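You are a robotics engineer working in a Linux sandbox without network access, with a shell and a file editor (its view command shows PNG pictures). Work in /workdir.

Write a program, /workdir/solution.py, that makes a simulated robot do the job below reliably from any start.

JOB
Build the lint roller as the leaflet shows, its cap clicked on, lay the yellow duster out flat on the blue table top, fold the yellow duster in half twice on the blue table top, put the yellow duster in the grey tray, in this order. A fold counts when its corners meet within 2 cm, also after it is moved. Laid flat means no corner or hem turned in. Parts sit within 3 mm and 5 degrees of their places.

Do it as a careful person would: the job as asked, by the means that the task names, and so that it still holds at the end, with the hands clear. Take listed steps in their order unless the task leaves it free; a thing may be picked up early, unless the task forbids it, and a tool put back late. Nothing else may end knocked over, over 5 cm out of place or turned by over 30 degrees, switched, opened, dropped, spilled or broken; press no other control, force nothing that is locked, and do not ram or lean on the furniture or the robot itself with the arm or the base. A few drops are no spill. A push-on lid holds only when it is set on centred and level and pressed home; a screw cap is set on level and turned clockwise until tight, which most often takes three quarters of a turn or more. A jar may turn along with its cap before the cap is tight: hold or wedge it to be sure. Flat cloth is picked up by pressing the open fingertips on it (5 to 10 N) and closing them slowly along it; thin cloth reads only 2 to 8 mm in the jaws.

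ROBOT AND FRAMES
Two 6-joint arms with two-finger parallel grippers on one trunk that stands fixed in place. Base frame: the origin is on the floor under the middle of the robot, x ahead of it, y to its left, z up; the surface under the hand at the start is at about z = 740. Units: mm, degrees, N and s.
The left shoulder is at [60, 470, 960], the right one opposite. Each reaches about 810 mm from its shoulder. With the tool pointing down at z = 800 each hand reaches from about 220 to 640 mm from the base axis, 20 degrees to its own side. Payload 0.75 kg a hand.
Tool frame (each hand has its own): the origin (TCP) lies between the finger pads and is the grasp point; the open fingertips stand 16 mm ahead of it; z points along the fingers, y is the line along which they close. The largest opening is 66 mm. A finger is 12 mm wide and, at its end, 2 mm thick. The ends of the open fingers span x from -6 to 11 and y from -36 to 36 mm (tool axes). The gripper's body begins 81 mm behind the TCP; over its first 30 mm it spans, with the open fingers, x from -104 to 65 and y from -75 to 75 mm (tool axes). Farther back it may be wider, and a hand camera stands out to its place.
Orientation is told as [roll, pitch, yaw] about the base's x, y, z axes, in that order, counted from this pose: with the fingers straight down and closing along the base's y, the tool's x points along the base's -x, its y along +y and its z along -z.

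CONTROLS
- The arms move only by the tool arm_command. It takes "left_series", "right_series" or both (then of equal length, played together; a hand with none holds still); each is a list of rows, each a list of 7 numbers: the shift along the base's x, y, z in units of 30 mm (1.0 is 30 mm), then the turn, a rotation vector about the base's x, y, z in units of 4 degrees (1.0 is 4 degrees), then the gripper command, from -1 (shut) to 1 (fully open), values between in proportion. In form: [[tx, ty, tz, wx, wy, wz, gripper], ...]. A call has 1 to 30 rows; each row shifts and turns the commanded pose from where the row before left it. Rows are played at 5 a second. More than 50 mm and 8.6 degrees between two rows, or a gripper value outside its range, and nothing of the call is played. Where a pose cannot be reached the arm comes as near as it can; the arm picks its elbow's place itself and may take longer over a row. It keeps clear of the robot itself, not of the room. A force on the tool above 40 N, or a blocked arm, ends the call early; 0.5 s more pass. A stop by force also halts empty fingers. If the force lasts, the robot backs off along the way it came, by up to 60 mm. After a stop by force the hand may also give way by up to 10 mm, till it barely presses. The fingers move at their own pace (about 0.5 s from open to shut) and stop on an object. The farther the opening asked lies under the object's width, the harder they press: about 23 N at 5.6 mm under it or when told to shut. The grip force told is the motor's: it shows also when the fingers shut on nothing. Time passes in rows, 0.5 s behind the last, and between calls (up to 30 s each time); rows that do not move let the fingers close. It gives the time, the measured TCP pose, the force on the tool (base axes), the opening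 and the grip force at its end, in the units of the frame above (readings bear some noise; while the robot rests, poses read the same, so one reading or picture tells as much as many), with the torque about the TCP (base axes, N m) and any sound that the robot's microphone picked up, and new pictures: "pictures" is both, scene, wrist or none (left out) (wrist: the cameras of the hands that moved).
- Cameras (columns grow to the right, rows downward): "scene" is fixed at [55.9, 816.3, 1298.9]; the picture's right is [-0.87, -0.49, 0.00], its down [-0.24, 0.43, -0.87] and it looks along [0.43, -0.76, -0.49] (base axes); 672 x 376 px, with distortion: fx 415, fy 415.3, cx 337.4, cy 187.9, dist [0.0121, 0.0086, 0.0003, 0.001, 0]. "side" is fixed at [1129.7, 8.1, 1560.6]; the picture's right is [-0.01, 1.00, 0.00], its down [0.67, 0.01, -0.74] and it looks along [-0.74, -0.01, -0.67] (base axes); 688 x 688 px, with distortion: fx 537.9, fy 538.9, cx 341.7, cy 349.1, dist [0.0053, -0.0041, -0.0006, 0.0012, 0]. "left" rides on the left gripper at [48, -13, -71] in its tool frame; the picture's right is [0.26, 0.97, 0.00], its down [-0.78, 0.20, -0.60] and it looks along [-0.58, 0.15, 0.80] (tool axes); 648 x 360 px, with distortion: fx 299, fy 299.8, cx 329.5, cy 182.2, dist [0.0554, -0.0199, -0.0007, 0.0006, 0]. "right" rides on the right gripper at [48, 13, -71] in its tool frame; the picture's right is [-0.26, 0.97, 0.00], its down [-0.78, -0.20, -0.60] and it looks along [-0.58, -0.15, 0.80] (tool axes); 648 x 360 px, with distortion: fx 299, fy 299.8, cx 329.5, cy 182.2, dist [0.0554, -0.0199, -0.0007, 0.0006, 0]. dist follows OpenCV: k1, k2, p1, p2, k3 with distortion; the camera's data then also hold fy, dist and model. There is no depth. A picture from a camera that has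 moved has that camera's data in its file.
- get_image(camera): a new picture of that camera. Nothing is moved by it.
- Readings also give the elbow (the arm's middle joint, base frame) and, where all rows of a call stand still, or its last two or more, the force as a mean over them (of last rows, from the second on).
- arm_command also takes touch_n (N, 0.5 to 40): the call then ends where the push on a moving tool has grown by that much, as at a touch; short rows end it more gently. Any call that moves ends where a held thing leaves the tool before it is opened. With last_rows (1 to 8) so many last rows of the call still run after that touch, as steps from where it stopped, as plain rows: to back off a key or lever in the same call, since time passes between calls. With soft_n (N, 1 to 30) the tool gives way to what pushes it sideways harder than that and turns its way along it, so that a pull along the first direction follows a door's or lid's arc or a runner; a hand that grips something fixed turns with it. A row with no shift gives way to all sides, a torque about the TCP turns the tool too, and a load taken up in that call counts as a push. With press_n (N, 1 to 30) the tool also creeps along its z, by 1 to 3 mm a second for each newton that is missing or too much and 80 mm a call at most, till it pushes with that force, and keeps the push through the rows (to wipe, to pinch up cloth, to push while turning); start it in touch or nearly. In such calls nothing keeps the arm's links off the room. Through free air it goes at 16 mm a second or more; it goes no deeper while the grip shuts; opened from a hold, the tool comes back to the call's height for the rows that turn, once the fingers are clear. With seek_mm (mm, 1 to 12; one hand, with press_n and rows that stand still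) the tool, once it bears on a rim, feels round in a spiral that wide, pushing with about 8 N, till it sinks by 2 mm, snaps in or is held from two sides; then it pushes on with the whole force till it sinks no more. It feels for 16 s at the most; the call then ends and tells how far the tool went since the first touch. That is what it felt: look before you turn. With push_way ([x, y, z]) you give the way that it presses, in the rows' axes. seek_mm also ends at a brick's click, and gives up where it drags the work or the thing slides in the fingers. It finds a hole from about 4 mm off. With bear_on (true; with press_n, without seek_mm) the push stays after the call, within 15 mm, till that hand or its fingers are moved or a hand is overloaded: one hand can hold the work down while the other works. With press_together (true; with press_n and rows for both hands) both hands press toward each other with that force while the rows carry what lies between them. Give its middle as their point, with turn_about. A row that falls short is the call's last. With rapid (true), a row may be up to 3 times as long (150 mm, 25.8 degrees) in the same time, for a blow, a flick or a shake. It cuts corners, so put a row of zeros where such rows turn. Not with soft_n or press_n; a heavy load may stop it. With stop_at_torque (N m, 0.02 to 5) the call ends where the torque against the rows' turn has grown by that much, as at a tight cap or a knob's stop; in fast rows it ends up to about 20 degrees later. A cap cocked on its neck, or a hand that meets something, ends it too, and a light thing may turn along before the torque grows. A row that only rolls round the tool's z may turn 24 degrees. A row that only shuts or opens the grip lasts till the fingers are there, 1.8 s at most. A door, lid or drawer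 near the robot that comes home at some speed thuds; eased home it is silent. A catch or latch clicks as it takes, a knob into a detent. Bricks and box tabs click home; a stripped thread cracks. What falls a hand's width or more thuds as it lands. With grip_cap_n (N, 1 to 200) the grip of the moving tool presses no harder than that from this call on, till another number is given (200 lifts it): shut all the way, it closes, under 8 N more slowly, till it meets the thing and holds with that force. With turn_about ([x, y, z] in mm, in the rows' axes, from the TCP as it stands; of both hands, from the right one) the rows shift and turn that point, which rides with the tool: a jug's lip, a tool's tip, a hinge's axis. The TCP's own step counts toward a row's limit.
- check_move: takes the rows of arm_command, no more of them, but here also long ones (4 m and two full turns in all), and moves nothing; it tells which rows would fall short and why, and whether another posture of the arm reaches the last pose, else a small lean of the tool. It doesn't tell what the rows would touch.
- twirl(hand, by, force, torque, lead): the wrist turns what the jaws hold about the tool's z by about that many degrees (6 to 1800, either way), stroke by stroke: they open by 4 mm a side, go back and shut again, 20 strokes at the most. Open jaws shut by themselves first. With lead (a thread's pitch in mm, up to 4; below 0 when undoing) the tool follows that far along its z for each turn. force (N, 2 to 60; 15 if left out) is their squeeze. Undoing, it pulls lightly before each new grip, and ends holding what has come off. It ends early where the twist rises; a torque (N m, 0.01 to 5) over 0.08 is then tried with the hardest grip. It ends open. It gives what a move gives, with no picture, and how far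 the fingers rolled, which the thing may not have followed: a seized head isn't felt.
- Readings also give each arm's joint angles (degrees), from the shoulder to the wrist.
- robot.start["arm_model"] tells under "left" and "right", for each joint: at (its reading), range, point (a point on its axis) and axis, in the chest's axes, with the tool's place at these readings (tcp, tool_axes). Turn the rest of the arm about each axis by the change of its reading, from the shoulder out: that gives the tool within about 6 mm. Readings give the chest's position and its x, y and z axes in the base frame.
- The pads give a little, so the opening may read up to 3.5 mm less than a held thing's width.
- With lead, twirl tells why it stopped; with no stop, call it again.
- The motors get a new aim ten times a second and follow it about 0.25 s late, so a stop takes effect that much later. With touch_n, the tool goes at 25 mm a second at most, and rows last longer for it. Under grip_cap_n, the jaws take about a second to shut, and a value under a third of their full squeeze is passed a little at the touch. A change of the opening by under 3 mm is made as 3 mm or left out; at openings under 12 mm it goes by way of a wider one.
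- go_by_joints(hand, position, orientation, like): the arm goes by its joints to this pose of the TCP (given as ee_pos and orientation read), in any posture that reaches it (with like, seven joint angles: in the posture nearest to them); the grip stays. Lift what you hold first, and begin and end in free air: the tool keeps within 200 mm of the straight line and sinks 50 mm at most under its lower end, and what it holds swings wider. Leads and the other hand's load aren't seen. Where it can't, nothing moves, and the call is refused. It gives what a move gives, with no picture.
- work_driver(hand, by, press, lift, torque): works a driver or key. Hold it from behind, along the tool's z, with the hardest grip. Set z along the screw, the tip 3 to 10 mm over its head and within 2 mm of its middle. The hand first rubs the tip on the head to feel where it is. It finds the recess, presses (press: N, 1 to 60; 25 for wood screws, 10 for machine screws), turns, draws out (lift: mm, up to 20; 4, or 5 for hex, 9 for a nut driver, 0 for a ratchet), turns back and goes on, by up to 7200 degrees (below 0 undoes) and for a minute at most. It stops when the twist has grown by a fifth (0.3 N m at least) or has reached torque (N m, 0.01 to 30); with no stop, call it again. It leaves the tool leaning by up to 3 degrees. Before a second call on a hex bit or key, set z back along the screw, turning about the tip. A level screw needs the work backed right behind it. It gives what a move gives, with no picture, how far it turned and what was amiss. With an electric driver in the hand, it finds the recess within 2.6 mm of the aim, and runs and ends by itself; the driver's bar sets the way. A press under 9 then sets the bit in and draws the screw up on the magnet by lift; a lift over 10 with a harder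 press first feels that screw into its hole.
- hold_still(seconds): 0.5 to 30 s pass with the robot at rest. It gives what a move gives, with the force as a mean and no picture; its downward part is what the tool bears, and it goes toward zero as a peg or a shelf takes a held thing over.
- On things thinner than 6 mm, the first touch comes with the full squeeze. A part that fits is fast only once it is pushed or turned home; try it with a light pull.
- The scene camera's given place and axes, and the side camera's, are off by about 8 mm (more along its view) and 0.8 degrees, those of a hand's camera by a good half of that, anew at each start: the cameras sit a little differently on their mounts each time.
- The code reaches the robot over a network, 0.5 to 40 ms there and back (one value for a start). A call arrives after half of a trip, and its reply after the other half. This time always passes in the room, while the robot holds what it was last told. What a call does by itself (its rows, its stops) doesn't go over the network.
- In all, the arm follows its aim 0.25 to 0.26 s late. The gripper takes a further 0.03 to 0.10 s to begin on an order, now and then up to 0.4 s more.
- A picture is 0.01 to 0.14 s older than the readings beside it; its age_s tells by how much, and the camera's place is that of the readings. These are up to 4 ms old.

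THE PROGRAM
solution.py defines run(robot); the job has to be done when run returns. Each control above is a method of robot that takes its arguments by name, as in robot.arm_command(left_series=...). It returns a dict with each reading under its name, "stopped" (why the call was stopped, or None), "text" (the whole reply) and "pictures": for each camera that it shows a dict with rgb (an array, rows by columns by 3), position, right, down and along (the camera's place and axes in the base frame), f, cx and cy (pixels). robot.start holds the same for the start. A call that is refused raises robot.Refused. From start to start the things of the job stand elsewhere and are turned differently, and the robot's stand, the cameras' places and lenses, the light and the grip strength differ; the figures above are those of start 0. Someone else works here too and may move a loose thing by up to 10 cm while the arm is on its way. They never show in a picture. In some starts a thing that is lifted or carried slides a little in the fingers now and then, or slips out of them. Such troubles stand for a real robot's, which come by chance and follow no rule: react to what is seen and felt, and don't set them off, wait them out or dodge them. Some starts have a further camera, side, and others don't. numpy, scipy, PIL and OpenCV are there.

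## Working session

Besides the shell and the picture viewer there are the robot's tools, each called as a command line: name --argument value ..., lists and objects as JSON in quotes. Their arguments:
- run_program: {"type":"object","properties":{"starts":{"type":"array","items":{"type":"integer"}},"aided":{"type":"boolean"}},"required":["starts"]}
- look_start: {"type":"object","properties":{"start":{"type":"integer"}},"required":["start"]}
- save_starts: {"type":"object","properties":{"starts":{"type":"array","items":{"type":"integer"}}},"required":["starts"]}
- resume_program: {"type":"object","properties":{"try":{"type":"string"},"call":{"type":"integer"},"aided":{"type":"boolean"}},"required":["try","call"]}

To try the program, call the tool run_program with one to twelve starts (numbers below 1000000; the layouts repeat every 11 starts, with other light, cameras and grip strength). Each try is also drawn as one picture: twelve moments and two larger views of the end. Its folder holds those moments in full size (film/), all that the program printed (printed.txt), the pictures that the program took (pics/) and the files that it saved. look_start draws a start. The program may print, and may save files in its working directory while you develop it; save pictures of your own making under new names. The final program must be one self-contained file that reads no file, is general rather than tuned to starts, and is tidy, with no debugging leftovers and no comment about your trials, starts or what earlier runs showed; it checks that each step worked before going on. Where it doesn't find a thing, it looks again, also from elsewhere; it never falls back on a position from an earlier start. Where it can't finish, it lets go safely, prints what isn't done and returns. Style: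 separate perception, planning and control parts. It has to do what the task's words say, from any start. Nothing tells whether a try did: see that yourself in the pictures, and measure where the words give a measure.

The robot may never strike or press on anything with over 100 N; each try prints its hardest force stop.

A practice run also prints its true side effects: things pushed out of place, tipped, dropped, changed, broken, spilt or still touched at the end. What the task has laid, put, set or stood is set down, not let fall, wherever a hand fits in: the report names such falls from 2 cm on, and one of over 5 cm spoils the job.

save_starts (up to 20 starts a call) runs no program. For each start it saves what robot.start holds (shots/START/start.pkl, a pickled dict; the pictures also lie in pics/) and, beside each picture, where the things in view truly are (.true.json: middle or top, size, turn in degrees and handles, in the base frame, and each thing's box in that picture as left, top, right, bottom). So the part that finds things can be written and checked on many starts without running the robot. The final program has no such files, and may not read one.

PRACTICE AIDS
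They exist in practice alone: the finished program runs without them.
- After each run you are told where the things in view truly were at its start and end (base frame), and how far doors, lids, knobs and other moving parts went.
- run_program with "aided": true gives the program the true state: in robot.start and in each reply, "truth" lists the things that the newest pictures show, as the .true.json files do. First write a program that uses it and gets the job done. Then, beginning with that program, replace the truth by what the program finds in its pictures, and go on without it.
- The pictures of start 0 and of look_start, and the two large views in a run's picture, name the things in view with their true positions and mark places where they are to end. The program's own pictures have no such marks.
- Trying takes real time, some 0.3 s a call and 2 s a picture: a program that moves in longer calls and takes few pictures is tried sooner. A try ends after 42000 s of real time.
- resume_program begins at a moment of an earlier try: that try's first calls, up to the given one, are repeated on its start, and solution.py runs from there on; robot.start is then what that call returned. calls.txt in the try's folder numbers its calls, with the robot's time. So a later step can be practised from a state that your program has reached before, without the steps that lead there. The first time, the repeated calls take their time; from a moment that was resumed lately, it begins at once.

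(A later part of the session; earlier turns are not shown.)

```bash
cd /workdir; cat src/d_cloth.py src/e_planning.py
```

```text
# ======================================================================================
# Perception: the duster
# ======================================================================================

CLOTH_SIZE = 350.0
CLOTH_Z = TABLE_Z + 1.5
CLOTH_AREA = (150, -640), (790, 440)


class Silhouette:
    """Where the views show the duster over the table; what any of them shows bare is left out."""

    def __init__(self, views, low, high, pitch, z=CLOTH_Z):
        grid = level_grid(low, high, z, pitch)
        self.low, self.pitch = grid[0, 0, :2], pitch
        cloth, bare = np.zeros((2, *grid.shape[:2]), np.float32)
        for view in views:
            pixels, yellow = view.project(grid), view.colours["yellow"]
            cloth = np.maximum(cloth, view.sample(yellow * view.free, pixels))
            bare = np.maximum(bare, view.sample((1 - yellow) * view.free * np.maximum(
                view.colours["table"], view.colours["lit"]), pixels))
        mask = cv2.morphologyEx(((cloth > 0.5) & (bare < 0.5)).astype(np.uint8), cv2.MORPH_OPEN, np.ones((2, 2)))
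        contours = cv2.findContours(mask, cv2.RETR_EXTERNAL, cv2.CHAIN_APPROX_NONE)[0]
        contour = max(contours, key=cv2.contourArea, default=np.zeros((1, 1, 2), np.int32))
        self.mask = cv2.drawContours(np.zeros_like(mask), [contour], 0, 1, -1)
        self.depth = pitch * (cv2.distanceTransform(self.mask, cv2.DIST_L2, 5) - 0.5)
        self.area = pitch ** 2 * cv2.contourArea(contour)
        columns, rows = contour[:, 0].T
        self.rim = grid[rows, columns, :2]
        # Where the rim has no bare table next to it, the duster may go on out of sight.
        size = 2 * int(np.ceil(5 / pitch)) + 1
        self.sure = cv2.dilate(bare, np.ones((size, size), np.uint8))[rows, columns] > 0.5
        self.views,self.grid=views,grid #D

    def inside(self, points):
        """How far the points lie within the rim."""
        cells = ((points - self.low) / self.pitch).astype(np.float32).reshape(len(points), -1, 2)
        return cv2.remap(self.depth, cells[..., 1], cells[..., 0], cv2.INTER_LINEAR).reshape(points.shape[:-1])

    def centre(self):
        return self.low + self.pitch * np.argwhere(self.mask).mean(0)

    def tip(self, way):
        """The point of the rim that lies farthest along a direction."""
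        return self.rim[(self.rim @ way).argmax()]

    def is_hem(self, a, b):
        """Whether the rim runs straight from one square corner to another, a duster's width apart."""
        along = unit(b - a)
        inward = along[::-1] * [1, -1]
        inward *= np.sign(inward @ (self.centre() - a))
        line = np.linspace(a + 20 * along, b - 20 * along, 20)
        sides = np.array([[a + 22 * along + 50 * inward, b - 22 * along + 50 * inward]])
        return (abs(norm(b - a) - CLOTH_SIZE + 12) < 22 and self.inside(line[None] + 22 * inward).min() > 0
                and self.inside(line[None] - 14 * inward).max() < 0 and self.inside(sides).min() > 0)

    def corners(self):
        """The corners, counterclockwise, of the four straight lines that fit the rim best."""
        corners = cv2.boxPoints(cv2.minAreaRect(self.rim.astype(np.float32))).astype(float)
        corners = corners[np.argsort([heading(corner - corners.mean(0)) for corner in corners])]
        for reach in (25, 10, 5):
            lines = []
            for a, b in zip(corners, np.roll(corners, -1, 0)):
                share = (self.rim - a) @ (b - a) / norm(b - a) ** 2
                points = self.rim[self.sure & (distance_to_segment(self.rim, a, b) < reach) & (np.abs(share - 0.5) < 0.46)]
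                points = points if len(points) > 10 else np.array([a, b])
                dx, dy, x, y = cv2.fitLine(points.astype(np.float32), cv2.DIST_HUBER, 1.0, 0.01, 0.01).ravel()
                lines.append([dy, -dx, dx * y - dy * x])
            meets = np.cross(np.roll(lines, 1, 0), lines)
            if np.abs(meets[:, 2]).min() < 0.5:
                break
            corners = meets[:, :2] / meets[:, 2:]
        return corners


def sides_of(corners):
    return norm(np.roll(corners, -1, 0) - corners)


def rim_faults(silhouette, corners):
    """How far the worst corner is cut off, and how far the rim strays from the sides between the corners."""
    rim = silhouette.rim[silhouette.sure]
    stray = np.min([distance_to_segment(rim, a, b) for a, b in zip(corners, np.roll(corners, -1, 0))], 0)
    return max(norm(rim - corner).min() for corner in corners), np.percentile(stray, 99)


# ======================================================================================
# Planning: room to move, routes and grasps
# ======================================================================================

def box_points(*spans, pitch=9.0):
    """Points on the faces of a box."""
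    axes = [np.linspace(a, b, int(np.ceil((b - a) / pitch)) + 1) for a, b in spans]
    points = np.stack(np.meshgrid(*axes), -1).reshape(-1, 3)
    return points[np.any((points == points.min(0)) | (points == points.max(0)), 1)]


GRIPPER_POINTS = np.vstack([box_points(*spans) for spans in GRIPPER_BOXES])


def finger_points(opening):
    rings = [np.stack([block, (block + block[[2, 3, 0, 1, 6, 7, 4, 5]]) / 2]) for block in finger_blocks(opening)]
    return np.vstack([np.linspace(ring[:, :4], ring[:, 4:], 6).reshape(-1, 3) for ring in rings])


def housing_points(arm):
    """The gripper without its fingers, in the tool frame."""
    return np.vstack([GRIPPER_POINTS, box_points((43, 66), (-11, 11), (-95, -73)) + [0, 13 * arm.side, 0]])


def body_points(body):
    return body.pose.to_world([at_height(radius * toward(angle), z)
                               for radius, bottom, top, _ in SHAPES[body.name].prisms
                               for z in np.linspace(bottom, top, int((top - bottom) / 10) + 2)
                               for angle in range(0, 360, 20)])


def distance_to(body, points):
    local = body.pose.to_local(points)
    from_axis, distances = norm(local[:, :2]), []
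    for radius, bottom, top, _ in SHAPES[body.name].prisms:
        gaps = np.column_stack([from_axis - radius, np.maximum(bottom - local[:, 2], local[:, 2] - top)])
        distances.append(norm(np.maximum(gaps, 0)) + np.minimum(gaps.max(1), 0))
    return np.min(distances, 0)


class Scene:
    """What is known to stand on the table, and where the arms are."""

    def __init__(self):
        self.bodies = {}
        self.leaflet = self.tray = self.front = None
        self.arms = {}

    def blocks(self):
        """The corners of convex blocks round the standing parts and the leaflet."""
        blocks = [body_points(body) for body in self.bodies.values()]
        if self.leaflet is not None:
            depth, width, height = LEAFLET_SIZE
            blocks.append(self.leaflet.to_world(np.vstack([
                np.linspace([x, -width / 2, z], [x, width / 2, z], 12) for x, z in ((0, 0), (depth, 0), (depth, height))])))
        return blocks

    def distance(self, points, skip=()):
        """How far each point is from the nearest obstacle other than the table."""
        x, _, z = points.T
        distances = [np.maximum.reduce([x - 177, z - 835, 780 - z])]
        distances += [distance_to(body, points) for name, body in self.bodies.items() if name not in skip]
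        if self.leaflet is not None:
            x, y, z = self.leaflet.to_local(points).T
            cos, sin = toward(LEAFLET_LEAN)
            distances.append(np.maximum.reduce([z * sin - x * cos, x - LEAFLET_SIZE[0],
                                                np.abs(y) - LEAFLET_SIZE[1] / 2, z - LEAFLET_SIZE[2]]))
        if self.tray is not None and "tray" not in skip:
            x, y, z = self.tray.to_local(points).T
            distances.append(np.maximum(np.maximum(np.abs(x), np.abs(y)) - TRAY_SIZE / 2, z))
        return np.min(distances, 0)

    def room(self, arm, pose, points, skip=()):
        """The least room around the arm at a pose; points are the hand's, in the tool frame."""
        elbow, wrist, _ = arm.links(arm.joints(pose))
        points, forearm = pose.to_world(points), np.linspace(elbow, wrist, 12)
        rooms = [self.distance(points, skip).min(), points[:, 2].min() - TABLE_Z + 20,
                 self.distance(forearm, skip).min() - 40]
        for hand, capsules in self.arms.items():
            for a, b, radius in capsules if hand != arm.hand else ():
                rooms += [distance_to_segment(points[::4], a, b).min() - radius,
                          distance_to_segment(forearm, a, b).min() - radius - 45]
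        return min(rooms)


def hand_points(arm, opening, held=None):
    """Points all over the hand and the body that it holds, in the tool frame."""
    return np.vstack([housing_points(arm), finger_points(opening)] + ([body_points(held)] if held else []))


def straight(start, goal, pace=38.0, turn=6.2):
    """The poses along the straight way to a goal, one for each row."""
    step = start.step_to(goal)
    count = int(np.ceil(max(norm(step[:3]) / pace, norm(step[3:]) / turn, 1e-3)))
    return [between(start, goal, share) for share in np.arange(1, count + 1) / count]


def by_joints(arm, start, goal, pace=40.0):
    """The poses along an even turn of all joints to a goal, one for each row."""
    first, last = arm.joints(start), arm.joints(goal)
    fine = [arm.pose(q) for q in np.linspace(first, last, 9)]
    steps = np.array([a.step_to(b) for a, b in zip(fine, fine[1:])])
    count = int(np.ceil(8 * max(norm(steps[:, :3]).max() / pace, norm(steps[:, 3:]).max() / 6.2, 1e-3)))
    return [arm.pose(q) for q in np.linspace(first, last, count + 1)[1:]]


def raised(arm, pose, z):
    """A pose straight above the given one, at the height z or as near to it as the arm gets."""
    for height in np.arange(z, pose.p[2], -15.0):
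        higher = Pose(at_height(pose.p, height), pose.R)
        if arm.leeway(higher) > 0:
            return higher
    return pose


def plan_route(scene, arm, start, goal, points, pace=40.0):
    """The lowest way between two poses that keeps clear of things, or else the clearest one."""
    wanted = min(30, *(scene.room(arm, pose, points) - 3 for pose in (start, goal)))
    best = -np.inf, None
    for z in (0, 860, 920, 980, 1030, 1080, 1130):
        first, last = raised(arm, start, z), raised(arm, goal, z)
        middle = by_joints(arm, first, last, pace)
        path = (straight(start, first, pace) if first is not start else []) + middle
        path += straight(last, goal, pace) if last is not goal else []
        checked = [start] + path
        checked += [between(a, b, 0.5) for a, b in zip(checked, path)]
        room = min(scene.room(arm, pose, points) for pose in checked)
        room = min(room - wanted, *(scene.room(arm, pose, points) - 25 for pose in middle[2:-2]), np.inf)
        if room >= 0:
            return path
        best = max(best, (room, path), key=lambda pair: pair[0])
    return best[1]


# How a part is held: the tool's point that its axis runs through, that point's height on the
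# part, the part's width there, the most that the fingers may press, and the leans to choose from.
Hold = namedtuple("Hold", "point height width squeeze leans")
HOLDS = {
    "ring": Hold((4, 0, 11), 7.5, 32.0, 200, (36, 42, 48)),
    "drum": Hold((2, 0, 4), 36.0, 35.5, 200, (30, 36, 44, 24)),
    "roll": Hold((2, 0, 4), 36.0, 47.0, 6, (33, 38, 45)),
    "cap": Hold((4, 0, 11), 12.0, 21.0, 200, (28, 36, 44, 20)),
    "cover": Hold((2, 0, 6), 40.0, 54.4, 12, (38, 44, 50)),
}
# The heights on the stand at which a part's foot clears everything, meets its guide and is seated,
# what guides it, and the tilt at which a sleeve is hooked over that guide.
Seat = namedtuple("Seat", "clear entry home guide tilt")
SEATS = {
    "ring": Seat(213.4, 213.4, 101.2, "handle", 0),
    "drum": Seat(213.4, 213.4, 113.2, "handle", 0),
    "roll": Seat(213.4, 201.2, 101.2, "drum", 12),
    "cap": Seat(213.4, 213.4, 201.8, "handle", 0),
    "cover": Seat(220.0, 204.5, 101.2, "roll", 0),
}
BACK_OFF = 75.0
HOVER = 25.0


def holding(body, azimuth, lean):
    """The tool's pose that holds an upright part."""
    hold, axes = HOLDS[body.name], tool_axes(azimuth, lean)
    return Pose(body.pose.p + hold.height * UP - axes @ hold.point, axes)


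def carrying(held, place, azimuth):
    """The tool's pose that brings a held body to a place, with the fingers toward the azimuth."""
    axes = TOOL_DOWN @ turn_between(held.pose.R[:, 2], -UP)
    axes = turn_between(UP, place.R[:, 2]) @ rot([0, 0, azimuth + 90 - heading(axes[:, 1])]) @ axes
    return Pose(place.p - axes @ held.pose.p, axes)


def backed_off(pose, by=BACK_OFF):
    return pose.shifted(-by * pose.R[:, 2])


def on_stand(scene, height):
    return scene.bodies["stand"].pose.nudged([0, 0, height, 0, 0, 0])


def rate(scene, arm, poses, touched):
    """How well a row of poses suits the open hand, apart from the things it works on; below zero it doesn't."""
    leeway = min(arm.leeway(pose) for pose in poses)
    if leeway < 0:
        return leeway - 100
    points = hand_points(arm, OPEN)
    room = min(scene.room(arm, pose, points, touched) for pose in poses) - 4
    if room < 0:
        return room
    return 18 + min(room, 16) + 0.3 * min(leeway, 15) - 0.1 * abs(arm.joints(poses[0])[5])


def plan_placing(scene, arm, held):
    """The rating of the best azimuth at which to lower a held part onto the stand, and that azimuth."""
    seat, options = SEATS[held.name], []
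    built = ("stand", *PARTS[:PARTS.index(held.name)])
    for azimuth in range(-70, 31, 10):
        first, last = (carrying(held, on_stand(scene, height), azimuth) for height in (seat.clear + HOVER, seat.home))
        rating = rate(scene, arm, [last, backed_off(last), between(first, last, 0.5), first], built)
        options.append((rating - 0.1 * abs(azimuth + 15) * (rating > 0), azimuth))
    return max(options)


def plan_watching(scene, arm, azimuth):
    """A pose from which the other hand's camera sees across a hand that works at the stand toward the azimuth."""
    options, points = [], hand_points(arm, OPEN)
    for across, distance, lean in product(azimuth + np.arange(60, 121, 10), range(170, 330, 30), (45, 35)):
        place = scene.bodies["stand"].pose.p[:2] - distance * toward(across)
        pose = Pose(at_height(place, 980 + 0.02 * distance * (45 - lean)), tool_axes(across, lean))
        lack = min(arm.leeway(pose) - 4, 0) + min(scene.room(arm, pose, points) - 30, 0)
        options.append((10 * lack - abs(across - azimuth - 90) - 0.3 * distance, pose))
    return max(options, key=lambda option: option[0])[1]


def plan_grasp(scene, arm, body):
    """The rating of the best pose in which to take a standing part to the stand, and that pose."""
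    options, leans = [], HOLDS[body.name].leans
    for lean in leans:
        placing, _ = plan_placing(scene, arm, Body(body.name, holding(body, 0, lean).inverse() @ body.pose))
        for azimuth in np.arange(-136, 137, 8) + arm.outward(body.pose.p):
            grasp = holding(body, azimuth, lean)
            poses = [grasp, backed_off(grasp, BACK_OFF / 2), backed_off(grasp), grasp.shifted(70 * UP),
                     grasp.shifted(140 * UP)]
            rating = rate(scene, arm, poses, [body.name]) + 5 * min(placing, 0)
            options.append((rating - 0.3 * abs(lean - leans[0]) * (rating > 0), grasp))
    return max(options, key=lambda option: option[0])


# ======================================================================================
# Planning: looking at, pinching and leading the duster
# ======================================================================================

# The fingers hide most of a hand camera's picture; its clear band lies this far ahead of the tool's z.
BAND = 17
PINCH_OPENING = 44.0
LEANS = (0, 6, -6, 12, -12, 18, 24, 30, 35, 40, 45)
SIDES = {"left": 1, "right": -1}


def plan_gaze(scene, arm, target, distance, azimuth):
    """A pose whose camera has a point of the table in its clear band, from as straight above as it can."""
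    options, points = [], hand_points(arm, OPEN)
    for slant, turn in product(range(0, 61, 5), (0, -25, 25, -50, 50)):
        axes = tool_axes(azimuth + turn, slant - BAND)
        camera = at_height(target, TABLE_Z) - distance * tool_axes(azimuth + turn, slant)[:, 2]
        options.append((slant + 0.6 * abs(turn), Pose(camera - axes @ arm.mount.p, axes)))
    for _, pose in sorted(options, key=lambda option: option[0]):
        if arm.at_ease(pose) and arm.leeway(pose) > 3 and scene.room(arm, pose, points) > 25:
            return pose
    return None


def plan_stance(scene, arm, place, azimuth, leans=LEANS):
    """The tool's pose with the first of the leans at which both fingertips can stand at a place, or None."""
    points = hand_points(arm, PINCH_OPENING)
    for lean in leans:
        poses = [tips_at(at_height(place, TABLE_Z + rise), tool_axes(azimuth, lean)) for rise in (0, 40)]
        if all(arm.at_ease(pose) and arm.leeway(pose) > 3 and scene.room(arm, pose, points) > 6 for pose in poses):
            return poses[0]
    return None


def lean_of(pose):
    return np.degrees(np.arccos(np.clip(-pose.R[2, 2], -1, 1)))


def plan_pinch(scene, arm, silhouette, tip, azimuths):
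    """The tool's pose that has both fingertips on the cloth as near to a tip of it as can be, or None."""
    offsets = np.moveaxis(np.mgrid[-70:71:2.0, -70:71:2.0], 0, -1).reshape(-1, 2)
    options = []
    for azimuth in azimuths:
        feet = np.array([x * toward(azimuth) + y * (PINCH_OPENING / 2 + 1) * toward(azimuth + 90)
                         for x in (-4, 4) for y in (-1, 0, 1)])
        margin = silhouette.inside(tip + offsets[:, None] + feet).min(1)
        cost = norm(offsets) + 4 * np.maximum(6 - margin, 0) + 1e3 * (margin < 2)
        pose = plan_stance(scene, arm, tip + offsets[cost.argmin()], azimuth) if cost.min() < 1e3 else None
        if pose is not None:
            options.append((cost.min() + 0.25 * lean_of(pose) + 0.03 * abs(azimuth - np.mean(azimuths)), pose))
    return min(options, key=lambda option: option[0], default=(0, None))[1]


def within_reach(arm, point, axes):
    """The tool's pose with its tips at a point, tipped outward from the axes no more than the reach asks."""
    side = at_height(toward(arm.outward(point) - 90), 0)
    low, high = 0.0, 85 - lean_of(Pose(point, axes))
    if arm.at_ease(tips_at(point, axes)):
        return tips_at(point, axes)
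    for _ in range(9):
        tilt = (low + high) / 2
        low, high = (low, tilt) if arm.at_ease(tips_at(point, rot(tilt * side) @ axes)) else (tilt, high)
    return tips_at(point, rot(high * side) @ axes)


def plan_lead(arms, starts, stops, pace):
    """Paths on which the hands' tips go in step from stop to stop; a stop is a pose of the tips."""
    fine = {hand: [starts[hand]] for hand in stops}
    lasts = {hand: Pose(starts[hand].to_world(TIPS), starts[hand].R) for hand in stops}
    for goals in zip(*stops.values()):
        goals = dict(zip(stops, goals))
        count = max(len(straight(lasts[hand], goals[hand], 4, 1)) for hand in stops)
        for hand, share in product(stops, np.arange(1, count + 1) / count):
            fine[hand].append(within_reach(arms[hand], *between(lasts[hand], goals[hand], share)))
        lasts = goals
    steps = np.array([[a.step_to(b) for a, b in zip(path, path[1:])] for path in fine.values()])
    rows = np.r_[0, np.cumsum(np.maximum(norm(steps[..., :3]) / pace, norm(steps[..., 3:]) / 5.5).max(0))]
    picked = np.interp(np.linspace(0, rows[-1], int(rows[-1]) + 2)[1:], rows, np.arange(len(rows)))
    return {hand: [between(path[int(k)], path[int(np.ceil(k))], k % 1) for k in picked] for hand, path in fine.items()}


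# The free square of the table: the x of its near side and the y of its middle.
Ground = namedtuple("Ground", "near middle")


def plan_ground(scene):
    return Ground(max(scene.front + 20, 226), (scene.tray.p[1] + TRAY_SIZE / 2 + scene.bodies["stand"].pose.p[1] - 100) / 2)


class Line(namedtuple("Line", "centre angle span")):
    """A level line between the hands: its middle, its heading from the right hand to the left, and its length."""

    def end(self, hand):
        return self.centre + SIDES[hand] * self.span / 2 * toward(self.angle)

    def azimuth(self, hand):
        return self.angle + 90 * (1 + SIDES[hand])

    def leans(self):
        """The leans that keep two hands that face each other along the line apart."""
        return [lean for lean in LEANS if 115 * toward(lean)[0] - 112 * toward(lean)[1] < self.span / 2 - 32]

    def stops(self, way, steps):
        """For both hands, a stop for each step: a shift along the way and a height over the table."""
        lean = self.leans()[0]
        return {hand: [Pose(at_height(self.end(hand) + shift * way, TABLE_Z + height), tool_axes(self.azimuth(hand), lean))
                       for shift, height in steps] for hand in HANDS}


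def swing(start, goal, height):
    """The stops on which the hands go level from one line to another, keeping their distance."""
    lines = [Line(*(a + share * (b - a) for a, b in zip(start, goal))) for share in np.linspace(0, 1, 9)[1:]]
    return {hand: [line.stops(toward(0), [(0, height)])[hand][0] for line in lines] for hand in HANDS}


# A duster that hangs from its middle line is drawn along these steps to lie folded.
FOLD_DEPTH = (CLOTH_SIZE - PINCH_OPENING) / 2
FOLD_STEPS = [(-195, FOLD_DEPTH + 45), (-190, FOLD_DEPTH + 10), (-145, FOLD_DEPTH - 20), (-55, 55), (0, 14)]
HEM_MARGIN = 12.0


def ease_of(scene, arms, stops):
    """How well both hands get through their stops: the least of their room and leeway, and their arms' distance."""
    worst = np.inf
    for places in zip(*stops.values()):
        poses = {hand: within_reach(arms[hand], *place) for hand, place in zip(stops, places)}
        scene.arms = {hand: arms[hand].capsules(pose) for hand, pose in poses.items()}
        for (hand, pose), place in zip(poses.items(), places):
            arm, tipped = arms[hand], norm(rotvec(pose.R @ place.R.T))
            worst = min(worst, scene.room(arm, pose, hand_points(arm, 10)[::3]) - 8, 2 * arm.leeway(pose) - 6, 45 - tipped)
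    return worst


def plan_laying(scene, arms, span, turns, then=None):
    """Where to lay a duster that hangs from a fold between the hands: the fold's last place, and the way to it.

    then tells for such a pair whether the next step can be done from there.
    """
    scene, ground, options = copy(scene), plan_ground(scene), []
    for turn, side, x, y in product(turns, (1, -1), range(70, 260, 20), range(-120, 181, 20)):
        way, centre = toward(turn + 90 + 90 * side), np.array([ground.near + x, ground.middle + y])
        line = Line(centre + (CLOTH_SIZE / 4 - PINCH_OPENING / 2) * way, 90 + turn, span)
        cloth = np.array([centre + a * way + b * (span / 2 + HEM_MARGIN) * toward(line.angle)
                          for a in (-130, -90, 0, 90) for b in np.linspace(-1, 1, 5)])
        free = min(scene.distance(np.column_stack([cloth, np.full(len(cloth), CLOTH_Z)])).min() - 20,
                   cloth[:, 0].min() - ground.near + 10)
        if free > 0:
            options.append((abs(turn - turns[0]) + 0.15 * norm(centre - [ground.near + 130, -70]), line, way))
    best = -np.inf, None
    for _, line, way in sorted(options, key=lambda option: option[0]):
        ease = ease_of(scene, arms, line.stops(way, FOLD_STEPS[:0:-1]))
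        if ease > best[0] and (then is None or then(scene, line, way)):
            best = ease, (line, way)
        if best[0] > 0:
            break
    return best[1]


def plan_crease(scene, arms, line):
    """The poses in which both hands can pinch the ends of a line, or None."""
    scene, poses = copy(scene), {}
    scene.arms = {}
    for hand in HANDS:
        poses[hand] = plan_stance(scene, arms[hand], line.end(hand), line.azimuth(hand), line.leans())
        if poses[hand] is None:
            return None
        scene.arms = {hand: arms[hand].capsules(poses[hand])}
    return poses


def middle_line(centre, along, width):
    """The line on which the hands pinch a duster of a given width, with the left hand's end to the left."""
    return Line(centre, heading(along * np.sign(along[1])), width - 2 * HEM_MARGIN)
```

```bash
cd /workdir; cat src/f_control.py src/g_survey.py
```

```text
# ======================================================================================
# Control
# ======================================================================================

class Rig:
    """Moves the hands to true poses and takes their pictures.

    Every move starts from where the tool is read to be, so the joints' lag never adds up.
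    """

    # How far the command of each joint must turn back before friction lets the joint follow.
    DEAD_BAND = np.array([0.6, 0.9, 0.9, 0.1, 0.1, 0.1])

    def __init__(self, robot):
        self.robot, self.reply = robot, robot.start
        self.arms = {hand: Arm(hand) for hand in HANDS}
        self.openings = {hand: OPEN if self.width(hand) > 60 else SHUT for hand in HANDS}
        self.ways = {hand: np.zeros(6) for hand in HANDS}
        self.held = dict.fromkeys(HANDS)
        self.heard = []
        self.scene = Scene()

    def pose(self, hand):
        return self.arms[hand].corrected(*self.arms[hand].reading(self.reply))

    def tips(self, hand):
        return self.pose(hand).to_world(TIPS)

    def width(self, hand):
        return self.reply[hand + "_grip_width"]

    def force(self, hand):
        return np.array(self.reply.get(hand + "_mean force", self.reply[hand + "_force"]))

    def _rows(self, hand, path, count, opening):
        arm = self.arms[hand]
        angles = [arm.joints(pose) - arm.offsets for pose in [self.pose(hand)] + list(path)]
        told, first_ways, turning = [arm.pose(angles[0])], self.ways[hand], angles[0]
        for q in angles[1:]:
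            moved = np.abs(q - turning) > 0.04
            self.ways[hand] = np.where(moved, np.sign(q - turning), self.ways[hand])
            turning = np.where(moved, q, turning)
            told.append(arm.pose(q + (self.ways[hand] - first_ways) * self.DEAD_BAND / 2))
        told += told[-1:] * (count - len(path))
        first, last = np.broadcast_to(self.openings[hand] if opening is None else opening, 2)
        self.openings[hand] = last
        return [[*map(float, np.r_[(b.p - a.p) / 30, rotvec(b.R @ a.R.T) / 4, width / 33 - 1])]
                for a, b, width in zip(told, told[1:], np.linspace(first, last, count))]

    def play(self, paths, rest=1, opening=None, **options):
        """Lead the hands along their paths, one pose a row. Returns why it was stopped, if it was.

        opening is what the fingers go to: one width, or one for the first and one for the last row.
        """
        count = max(map(len, paths.values())) + rest
        rows = {hand: self._rows(hand, path, count, opening) for hand, path in paths.items()}
        for first in range(0, count, 30):
            series = {hand + "_series": part[first:first + 30] for hand, part in rows.items()}
            self.reply = self.robot.arm_command(**series, **options)
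            self.heard.append(str(self.reply.get("heard", "")))
            if self.reply["stopped"]:
                break
        self.scene.arms = {hand: arm.capsules(self.pose(hand)) for hand, arm in self.arms.items()}
        return self.reply["stopped"]

    def move(self, hand, goal, pace=40.0, **options):
        return self.play({hand: straight(self.pose(hand), goal, pace)}, **options)

    def shift(self, hand, by, **options):
        return self.move(hand, self.pose(hand).shifted(by), **options)

    def grip(self, hand, opening, rest=2, **options):
        return self.play({hand: []}, rest, opening, **options)

    def travel(self, hand, goal, **options):
        """Go to a pose that may be far off, clear of the things on the table."""
        arm, held = self.arms[hand], self.held[hand]
        points = hand_points(arm, self.width(hand), held)
        path = plan_route(self.scene, arm, self.pose(hand), goal, points, 28.0 if held else 38.0)
        return self.play({hand: path}, **options)

    def lead(self, stops, pace=25.0, **options):
        """Lead the tips of one or both hands in step through their stops."""
        paths = plan_lead(self.arms, {hand: self.pose(hand) for hand in stops}, stops, pace)
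        r=self.play(paths, **options) #D
        for h in stops: #D
            if norm(self.tips(h)-stops[h][-1].p)>22: note('SHORT',h,self.tips(h),stops[h][-1].p,self.reply['text'][:200]) #D
        return r #D
        return self.play(paths, **options)

    def settle(self, hand, goal, within=1.0, tries=8):
        """Take up the joints' friction until the tool is at the goal."""
        for _ in range(tries):
            step = self.pose(hand).step_to(goal)
            if norm(step[:3]) < within and norm(step[3:]) < within:
                return
            self.move(hand, goal, rest=0)

    def look(self, hand):
        """A picture of the hand's camera, once the arm is at rest."""
        self.play({hand: []}, pictures="wrist")
        return View(self.arms[hand], self.reply["pictures"][hand], self.reply)


# ======================================================================================
# The job: looking round
# ======================================================================================

def looking(x, y, z, azimuth, lean):
    return Pose(np.array([x, y, z], float), tool_axes(azimuth, lean))


PARKED = {"left": looking(300, 470, 1080, 0, 0), "right": looking(300, -440, 1080, 0, 0)}
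PART_VIEWS = {
    "left": [looking(330, 240, 1080, 0, 0), looking(370, 170, 1050, -10, -19), looking(320, 100, 1040, -50, -8),
             looking(370, 120, 1050, 55, -5), looking(370, 290, 1070, 0, -24), looking(380, 400, 1060, -25, -20),
             looking(430, 420, 1050, -95, 0), looking(280, 360, 1040, -15, 12)],
    "right": [looking(340, 0, 1050, 75, 15), looking(410, 0, 1010, 95, 18), looking(300, -20, 1010, 95, 5),
              looking(330, -60, 1060, 30, 5)],
}
TRAY_VIEWS = [looking(380, -300, 1080, 0, -15), looking(380, -420, 1080, 0, -20), looking(400, -280, 1070, -70, -10)]
SECOND_VIEWS = [looking(450, 330, 1060, 0, -15), looking(430, 130, 1050, -30, 0), looking(330, 330, 1050, -100, -15),
                looking(330, 150, 1050, 70, -15), looking(350, 60, 1030, -60, 0)]


def tour(rig, hand, poses):
    views = []
    for pose in poses:
        rig.travel(hand, pose)
        views.append(rig.look(hand))
    return views


def survey(rig):
    """Calibrate the arms and their cameras, and find everything on the table."""
    scene = rig.scene
    tray_views = tour(rig, "right", TRAY_VIEWS)
    views = tour(rig, "left", PART_VIEWS["left"])
    rig.travel("left", PARKED["left"])
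    views += tour(rig, "right", PART_VIEWS["right"])
    rig.travel("right", PARKED["right"])
    for arm in rig.arms.values():
        if not any(calibrate_mount(view) for view in tray_views + views if view.arm is arm):
            print(f"The {arm.hand} camera keeps its nominal place: the fingers don't show well.")
    for view in tray_views + views:
        view.refresh()
    sightings = {name: find_parts(views, name, *PARTS_AREA, spread=(10, 10, 10, 3, 3, 1)) for name in LOOKS}
    if min(map(len, sightings.values())) < 2:
        views += tour(rig, "left", SECOND_VIEWS)
        sightings = {name: find_parts(views, name, *PARTS_AREA, spread=(10, 10, 10, 3, 3, 1)) for name in LOOKS}
    scene.bodies = calibrate_joints(rig.arms.values(), {name: pairs for name, pairs in sightings.items() if pairs})
    for view in tray_views + views:
        view.refresh()
    scene.leaflet, scene.tray = find_leaflet(views), find_tray(tray_views)
    scene.front = find_table_front(tray_views + views)
```

```bash
cd /workdir; cat src/i_duster.py; cat dev/x_all.py dev/x_carry.py
```

```text
# ======================================================================================
# The job: handling the duster
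# ======================================================================================

PRESS = {"press_n": 8, "push_way": [0.0, 0.0, -1.0]}
# While they press, the fingertips creep away from the shoulder by about this much.
CREEP = 3.5


def stop(x, y, z, azimuth=0.0, lean=0.0):
    return Pose(np.array([x, y, z], float), tool_axes(azimuth, lean))


def gaze(rig, hand, targets, distance, azimuth):
    """Views of those points of the table that the hand can look at."""
    views = []
    for target in targets:
        pose = plan_gaze(rig.scene, rig.arms[hand], target, distance, azimuth)
        if pose is None: note('no gaze',hand,target) #D
        if pose is not None:
            rig.travel(hand, pose, opening=OPEN)
            views.append(rig.look(hand))
            views[-1].mask(rig.scene.blocks())
    return views


def look_over(rig, hand, targets, azimuth):
    """The duster's silhouette, from views of the targets."""
    sil=Silhouette(gaze(rig, hand, targets, 400, azimuth), *CLOTH_AREA, 2.0); show(sil,'over'); return sil #D
    return Silhouette(gaze(rig, hand, targets, 400, azimuth), *CLOTH_AREA, 2.0)


def holds_cloth(rig, hand):
    return rig.openings[hand] == SHUT and rig.width(hand) > 0.8


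def check_hold(rig, hands=HANDS):
    if not all(holds_cloth(rig, hand) for hand in hands):
        note('LOST',[rig.width(h) for h in hands]) #D
        raise Lost


def pinch(rig, hand, pose):
    """Press the open fingertips on the cloth and close them along it. Returns whether they hold it."""
    aim=pose #D
    pose = pose.shifted(at_height(-CREEP * toward(rig.arms[hand].outward(pose.p)), 0))
    rig.travel(hand, pose.shifted(45 * UP), opening=PINCH_OPENING)
    for rise in (24, 12):
        rig.move(hand, pose.shifted(rise * UP), pace=8, rest=0)
    rig.settle(hand, pose.shifted(8 * UP), 1.5, 3)
    rig.grip(hand, PINCH_OPENING, rest=9, grip_cap_n=200, **PRESS)
    rig.play({hand:[]},1,pictures='wrist',**PRESS); a=rig.pose(hand); f=rig.force(hand)[2] #D
    rig.grip(hand, (PINCH_OPENING, SHUT), rest=9, **PRESS)
    b=rig.pose(hand) #D
    rig.grip(hand, SHUT)
    rig.shift(hand, 28 * UP, pace=8)
    rig.look(hand); note('pinch',hand,aim.to_world(TIPS)[:2],'az',round(wrap(heading(aim.R[:,1])-90)),'lean',round(lean_of(aim)),a.p-aim.p,'F',f,'roll %.1f slide %.1f'%(np.degrees(np.arcsin(a.R[2,1])),(b.p-a.p)@a.R[:,1]),'w',rig.width(hand)) #D
    return holds_cloth(rig, hand)


def take_tip(rig, hand, tip, way, azimuths=None):
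    """Look closely at a tip of the duster that points a given way, and pinch it."""
    arm = rig.arms[hand]
    outward = arm.outward(tip)
    for attempt in range(3):
        targets = [tip - 20 * way + ahead * toward(outward) for ahead in (-35, 35)]
        near = Silhouette(gaze(rig, hand, targets, 240, outward), tip - 120, tip + 120, 1.0)
        rim = near.rim[near.sure & (norm(near.rim - tip) < 60)]
        if not len(rim):
            show(near,'nothing') #D
            break
        tip = rim[(rim @ way).argmax()]
        pose = plan_pinch(rig.scene, arm, near, tip - 15 * attempt * way,
                          outward + np.arange(-110, 111, 10) if azimuths is None else azimuths)
        show(near,'near',[tip]+([] if pose is None else [pose.to_world(TIPS+[0,y,0])[:2] for y in (-23,23)])) #D
        if pose is None:
            break
        if pinch(rig, hand, pose):
            return
    note('take_tip failed',hand) #D
    raise Lost


def release(rig, hands):
    """Open the fingers slowly and draw them off the cloth."""
    rig.play(dict.fromkeys(hands, []), 7, (SHUT, PINCH_OPENING))
    rig.play({hand: straight(rig.pose(hand), backed_off(rig.pose(hand), 80), 14) for hand in hands})


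def lower(rig, hands, height):
    rig.lead({hand: [Pose(at_height(rig.tips(hand), TABLE_Z + height), rig.pose(hand).R)] for hand in hands}, 15)


def park(rig, hands=HANDS):
    for hand in hands:
        rig.travel(hand, PARKED[hand], opening=OPEN)


def line_between(rig):
    left, right = (rig.tips(hand)[:2] for hand in HANDS)
    return Line((left + right) / 2, heading(left - right), norm(left - right))


def tauten(rig, most):
    """Move the hands apart until the cloth pulls at them. Returns the span at which it is just straight."""
    pulls = []
    while line_between(rig).span < most:
        along = at_height(toward(line_between(rig).angle), 0)
        rig.play({hand: [rig.pose(hand).shifted(4 * side * along)] for hand, side in SIDES.items()}, 0)
        check_hold(rig)
        pulls.append((rig.force("right") - rig.force("left")) @ along / 2)
        if len(pulls) > 2 and pulls[-1] > min(pulls[1:]) + 3 or len(pulls) > 60:
            break
    note('  pulls',round(line_between(rig).span),np.array(pulls[-12:])) #D
    return line_between(rig).span - 6


# ======================================================================================
# The job: spreading the duster
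# ======================================================================================

class Spreading:
    """Brings the duster from a heap to lie flat.

    The tail of a cloth that was hung up and then drawn out along the table is one of its corners,
    and the hem across from one that is held straight hangs free. So each grip leads to a better one.
    """

    def __init__(self, rig):
        self.rig = rig
        self.near, self.middle = plan_ground(rig.scene)
        self.turn = 25

    def both(self, *places, **options):
        """Lead both hands through places: how far from the near side, at which height, how far apart."""
        def lean(span):
            return Line(None, 90, span).leans()[0] if self.turn > 45 else 0

        self.rig.lead({hand: [stop(self.near + x, self.middle + side * span / 2, TABLE_Z + z, -side * self.turn, lean(span))
                              for x, z, span in places] for hand, side in SIDES.items()}, **options)
        check_hold(self.rig)

    def hang_up(self):
        """Lift the duster clear of the table and straighten it between the hands. Returns their span."""
        rig, span = self.rig, np.clip(line_between(self.rig).span - 15, 210, 290 if self.turn > 45 else 230)
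        lower(rig, HANDS, 140)
        self.both((150, 280, span), (150, 390, span))
        span=tauten(rig, 375); duster(rig,tag=f'taut {span:.0f}'); return span #D
        return tauten(rig, 375)

    def look(self, *aheads):
        return look_over(self.rig, "right", [(self.near + ahead, self.middle - 20) for ahead in aheads], 15)

    def draw_out(self):
        """Take the heap by the right hand, draw it out to the right, and give its tail to the left hand."""
        rig, x, y = self.rig, self.near + 110, max(self.middle, -90)
        heap = self.look(70, 210, 350)
        way = unit(rig.arms["right"].shoulder[:2] - heap.centre())
        take_tip(rig, "right", heap.tip(way), way)
        lower(rig, ["right"], 210)
        rig.lead({"right": [stop(x, y, 1130, 50), stop(x, y + 90, 1240, 55)]}, 35, rest=4)
        duster(rig,tag='hang') #D
        rig.lead({"right": [stop(x, y + 150, 1205, 55), stop(x, y + 60, 1060, 50), stop(x, y - 100, 920, 45),
                            stop(x, y - 270, 830, 45)]})
        duster(rig,tag='drawn') #D
        check_hold(rig, ["right"])
        strip = look_over(rig, "left", [(x, y + 160), (x, y + 20)], -80)
        hold = rig.tips("right")[:2]
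        tail = strip.rim[norm(strip.rim - hold).argmax()]
        take_tip(rig, "left", tail, unit(tail - hold))
        self.turn = 25

    def take_tail(self, span):
        """Draw the duster out toward the robot and give its tail to the right hand."""
        slack = np.clip(span - 60, 220, 280)
        self.both((350, 375, span), (320, 290, span), (195, 135, span), (90, 60, slack), (20, 18, slack))
        duster(self.rig,tag='toward') #D
        release(self.rig, ["right"])
        take_tip(self.rig, "right", self.look(170, 310).tip(toward(0)), toward(0))
        self.turn = 25

    def lay_free_hem(self, span):
        """Lay the lower part of the duster out on the near side, and let go of it."""
        self.both((20, 380, span), (15, 320, span), (70, 275, span), (235, 165, span), (215, 100, 250), (200, 22, 250))
        duster(self.rig,tag='away') #D
        release(self.rig, HANDS)
        park(self.rig, ["left"])

    def take_hem(self, cloth):
        """Take the duster's two near corners. Returns whether a whole hem lay straight between them."""
        tips = {hand: cloth.tip(toward(180 - 45 * side)) for hand, side in SIDES.items()}
        line = Line(None, heading(tips["left"] - tips["right"]), norm(tips["left"] - tips["right"]))
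        note('hem',*tips.values(),round(line.span),cloth.is_hem(*tips.values())) #D
        if line.span < 200:
            raise Lost
        for hand in HANDS[::-1]:
            take_tip(self.rig, hand, tips[hand], toward(line.angle + 90 - 45 * SIDES[hand]),
                     line.azimuth(hand) + np.arange(-30, 31, 10) if line.span < 300 else [line.azimuth(hand)])
        self.turn = 90
        return cloth.is_hem(*tips.values())

    def lay_flat(self, span):
        """Lay the duster out toward the robot, and smooth the pleats out of the corners that were held."""
        rig = self.rig
        self.both((365, 345, span), (385, 305, span), (335, 262, span), (215, 130, span), (120, 55, span), (56, 14, span))
        duster(rig,tag='laid'); checkpoint(rig,'laid') #D
        rig.play(dict.fromkeys(HANDS, []), 8, **PRESS)
        back = [-PINCH_OPENING / 2 - 2, 0, 0]
        rig.play({hand: straight(rig.pose(hand), rig.pose(hand).shifted(back), 2.5) for hand in HANDS}, 0,
                 (SHUT, PINCH_OPENING + 4), **PRESS)
        rig.play({hand: straight(rig.pose(hand), rig.pose(hand).shifted(80 * UP), 10) for hand in HANDS})
        park(rig, ["left"])

    def is_flat(self, cloth):
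        corners = cloth.corners()
        cut, stray = rim_faults(cloth, corners)
        duster(self.rig,tag=f'FLAT? sides {sides_of(corners)} cut {cut:.1f} stray {stray:.1f} area {cloth.area/350**2:.3f}') #D
        return np.abs(sides_of(corners) - CLOTH_SIZE).max() < 14 and cut < 14 and stray < 11

    def run(self):
        """Returns the silhouette of the flat duster."""
        self.draw_out()
        self.take_tail(self.hang_up())
        whole = False
        for _ in range(9):
            span = self.hang_up()
            if span > 355:
                self.take_tail(span)
                whole = False
            elif whole and span > 305:
                self.lay_flat(span)
                cloth = self.look(40, 175, 310)
                if self.is_flat(cloth):
                    return cloth
                self.take_hem(cloth)
                whole = False
            else:
                self.lay_free_hem(span)
                whole = self.take_hem(self.look(30, 160))
        raise Lost


# ======================================================================================
# The job: folding the duster and putting it away
# ======================================================================================

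def middle_of_edge(rig, hand, line):
    """Where the hand's own camera shows the middle of the duster's edge at its end of a line, a little way in."""
    inward, end = toward(line.azimuth(hand)), line.end(hand)
    across = inward[::-1] * [1, -1]
    views = gaze(rig, hand, [end - 10 * inward, end + 45 * inward], 330, line.azimuth(hand))
    cloth = Silhouette(views, end - 250, end + 250, 1.0)
    a, b = (cloth.rim - end) @ across, (cloth.rim - end) @ inward
    beside = cloth.sure & (b > 5) & (b < 60)
    groups = a[beside & (a < -100)], a[beside & (a > 100)], b[cloth.sure & (np.abs(a) < 40) & (b < 30)]
    show(cloth,'edge',[end]) #D
    if min(map(len, groups)) < 8:
        raise Lost
    first, last, edge = map(np.median, groups)
    note('edge',hand,round(first,1),round(last,1),round(edge,1)) #D
    return end + (first + last) / 2 * across + (edge + HEM_MARGIN) * inward


def fold(rig, line, turns, then=None):
    """Lift the duster by a line through its middle, so that its halves hang together, and lay it down folded.

    Returns the line as it was laid and the way in which the hands went.
    """
    ends = {}
    for hand in HANDS:
        ends[hand] = middle_of_edge(rig, hand, line)
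        park(rig, [hand])
    line = Line(np.mean(list(ends.values()), 0), heading(ends["left"] - ends["right"]), norm(ends["left"] - ends["right"]))
    poses, laying = plan_crease(rig.scene, rig.arms, line), plan_laying(rig.scene, rig.arms, line.span, turns, then)
    note('crease',line,laying) #D
    if poses is None or laying is None:
        raise Lost
    for hand in HANDS:
        if not any(pinch(rig, hand, poses[hand]) for _ in range(2)):
            raise Lost
    rig.lead(line._replace(span=line.span - 3).stops(toward(0), [(0, 60), (0, FOLD_STEPS[0][1])]), 15)
    check_hold(rig)
    duster(rig,tag='lifted') #D
    laid, way = laying
    rig.lead(swing(line, Line(laid.centre + FOLD_STEPS[0][0] * way, laid.angle, laid.span), FOLD_STEPS[0][1]), 20, rest=3)
    duster(rig,tag='turned') #D
    rig.lead(laid.stops(way, FOLD_STEPS[1:]), 15)
    duster(rig,tag='folded') #D
    check_hold(rig)
    release(rig, HANDS)
    park(rig)
    return laid, way


def look_at_folded(rig, centre):
    cloth = look_over(rig, "right", [centre + [ahead, 0] for ahead in (-130, 0, 130)], 15)
    corners = cloth.corners(); c=duster(rig,tag=f'FOLD sides {sides_of(corners)} faults {np.array(rim_faults(cloth,corners))}') #D
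    note('GAPS',norm(c[:,None]-c[None])[np.triu_indices(4,1)]) #D
    return cloth.corners()


def fold_twice(rig, cloth):
    """Returns the packet's corners, and which way its fold and its open side face."""
    def next_line(line, way):
        return middle_line(line.centre - (CLOTH_SIZE / 4 - PINCH_OPENING / 2) * way, way, CLOTH_SIZE / 2)

    corners = cloth.corners()
    along = max(unit(np.roll(corners, -1, 0) - corners), key=lambda side: side[1])
    laid, first_way = fold(rig, middle_line(corners.mean(0), along, CLOTH_SIZE), (75, 68, 82, 90),
                           lambda scene, *laying: plan_crease(scene, rig.arms, next_line(*laying)))
    corners = look_at_folded(rig, next_line(laid, first_way).centre)
    checkpoint(rig,'fold1') #D
    along = max(unit(np.roll(corners, -1, 0) - corners), key=lambda side: side @ first_way)
    line = middle_line(corners.mean(0), along, CLOTH_SIZE / 2)
    laid, way = fold(rig, line, (0, -20, 20))
    corners = look_at_folded(rig, next_line(laid, way).centre)
    return corners, way, toward(heading(-first_way) + laid.angle - line.angle)
def main(rig,spy):
    survey(rig); checkpoint(rig,'survey'); build_roller(rig); park(rig)
    for k in range(3):
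        try:
            cloth=Spreading(rig).run(); break
        except Lost:
            traceback.print_exc(limit=-2,file=sys.stdout)
            hands=[h for h in HANDS if rig.openings[h]==SHUT]
            if hands: lower(rig,hands,40); release(rig,hands)
            park(rig)
    else: return
    checkpoint(rig,'flat')
    r=fold_twice(rig,cloth); note(r); checkpoint(rig,'fold2')
def cs(rig,tag,pic=True):
    rig.robot.get_image(camera='scene' if pic else 'side')
    if 'duster' not in SPY[0].truth or not pic: pass
    c=np.array(SPY[0].truth['duster']['own_corners']); t=np.zeros(3)
    note(tag,'tips',t.round(),'rel',[[int(x) for x in p-[t[0],t[1],740]] for p in c],'gap %.0f'%norm(c[:,None,:2]-c[None,:,:2]).max(),'open',SPY[0].truth['duster']['lies_open'])
def rows(rig,steps,rest=1,**o):
    S=np.cumsum(np.array(steps,float),0)
    r=rig.play({h:[rig.pose(h).shifted([x,0,z]) for x,z in S] for h in HANDS},rest,**o); return r
def main(rig,spy):
    restore(rig,'/workdir/runs/023_start41/ck_fold1.pkl'); spy.n=764; rig.openings={h:SHUT for h in HANDS}
    line=Line(np.array([434.8,-108.3]),80.7,152.7); laid=Line(np.array([290.5,-78.9]),90,152.7); way=np.array([-1.,0])
    rig.lead(swing(line, Line(laid.centre + FOLD_STEPS[0][0] * way, laid.angle, laid.span), FOLD_STEPS[0][1]), 20, rest=3)
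    V=VARIANT; roll=rot([0,-V[0],0])
    def go(steps,pace=15,**o): rig.lead({h:[Pose(p.p,roll@p.R) for p in ps] for h,ps in laid.stops(way,steps).items()},pace,**o)
    x0,x1=(-290,-10) if V[0] else (-235,50)
    go([(x0,195)]); go([(x0+5,180),(x0+70,148),(x0+150,138),(x1-20,25)])
    rig.play(dict.fromkeys(HANDS,[]),4,(SHUT,20)); rig.play({h:straight(rig.pose(h),backed_off(rig.pose(h),80),10) for h in HANDS})
    cs(rig,'released'); park(rig,['left']); T=rig.scene.tray.p; h='right'; arm=rig.arms[h]
    def scoop(edge,inw,flap,tilt,az0):
        az=heading(inw)-90; az=az if abs(wrap(az-az0))<90 else az+180; az=wrap(az)
        R=rot(tilt*at_height(toward(heading(inw)-90),0))@tool_axes(az,0)
        pose=tips_at(at_height(edge+(flap-22)*inw,740),R)
        rig.travel(h,pose.shifted(50*UP),opening=PINCH_OPENING)
        for rise in (30,20): rig.move(h,pose.shifted(rise*UP),pace=8,rest=0)
        rig.settle(h,pose.shifted(16*UP),1.5,3)
        rig.grip(h,PINCH_OPENING,rest=11,grip_cap_n=200,**PRESS); rig.play({h:[]},1,pictures='wrist',**PRESS); a=rig.tips(h)
        rig.play({h:straight(rig.pose(h),rig.pose(h).shifted(at_height(22*inw,0)),2.3)},0,(PINCH_OPENING,SHUT),**PRESS)
        rig.grip(h,SHUT); b=rig.tips(h); rig.shift(h,28*UP,pace=8); rig.look(h); cs(rig,'scooped %s %s w %.1f'%(a,b,rig.width(h)))
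        return az,b
    way=toward(180); mid=np.array([350.,-80]); az0=V[1]
    for k in range(3):
        C=Silhouette(gaze(rig,'right',[mid+[a,0] for a in (-70,70)],400,15),*CLOTH_AREA,2.0); show(C,'over')
        c=C.corners(); e=c[np.argsort(c@way)[2:]]; inw=unit(e[1]-e[0])[::-1]*[1,-1]; inw*=-np.sign(inw@way)
        az,p=scoop(e.mean(0),inw,V[2],7,az0); az0=0; way=toward(-90); X=370
        rig.lead({h:[stop(*(p[:2]+25*inw),830,az),stop(*(p[:2]+90*inw),945,az),stop(X,70 if k<2 else T[1]+215,945,0)]},20); cs(rig,'hangs')
        if k<2: rig.lead({h:[stop(X,y,740+z) for y,z in ((65,180),(0,148),(-90,135),(-200,28))]},15); mid=np.array([X,-130.])
        else:
            ye=T[1]-90+V[2]; rig.lead({h:[stop(T[0],y,z) for y,z in ((T[1]+190,915),(T[1]+70,860),(ye+10,800),(ye-15,768))]},15)
        rig.play({h:[]},4,(SHUT,20)); rig.shift(h,80*UP,pace=10); cs(rig,'RELAID')
    rig.travel(h,plan_gaze(rig.scene,arm,T[:2]+[0,40],380,0),opening=OPEN); rig.look(h)
```

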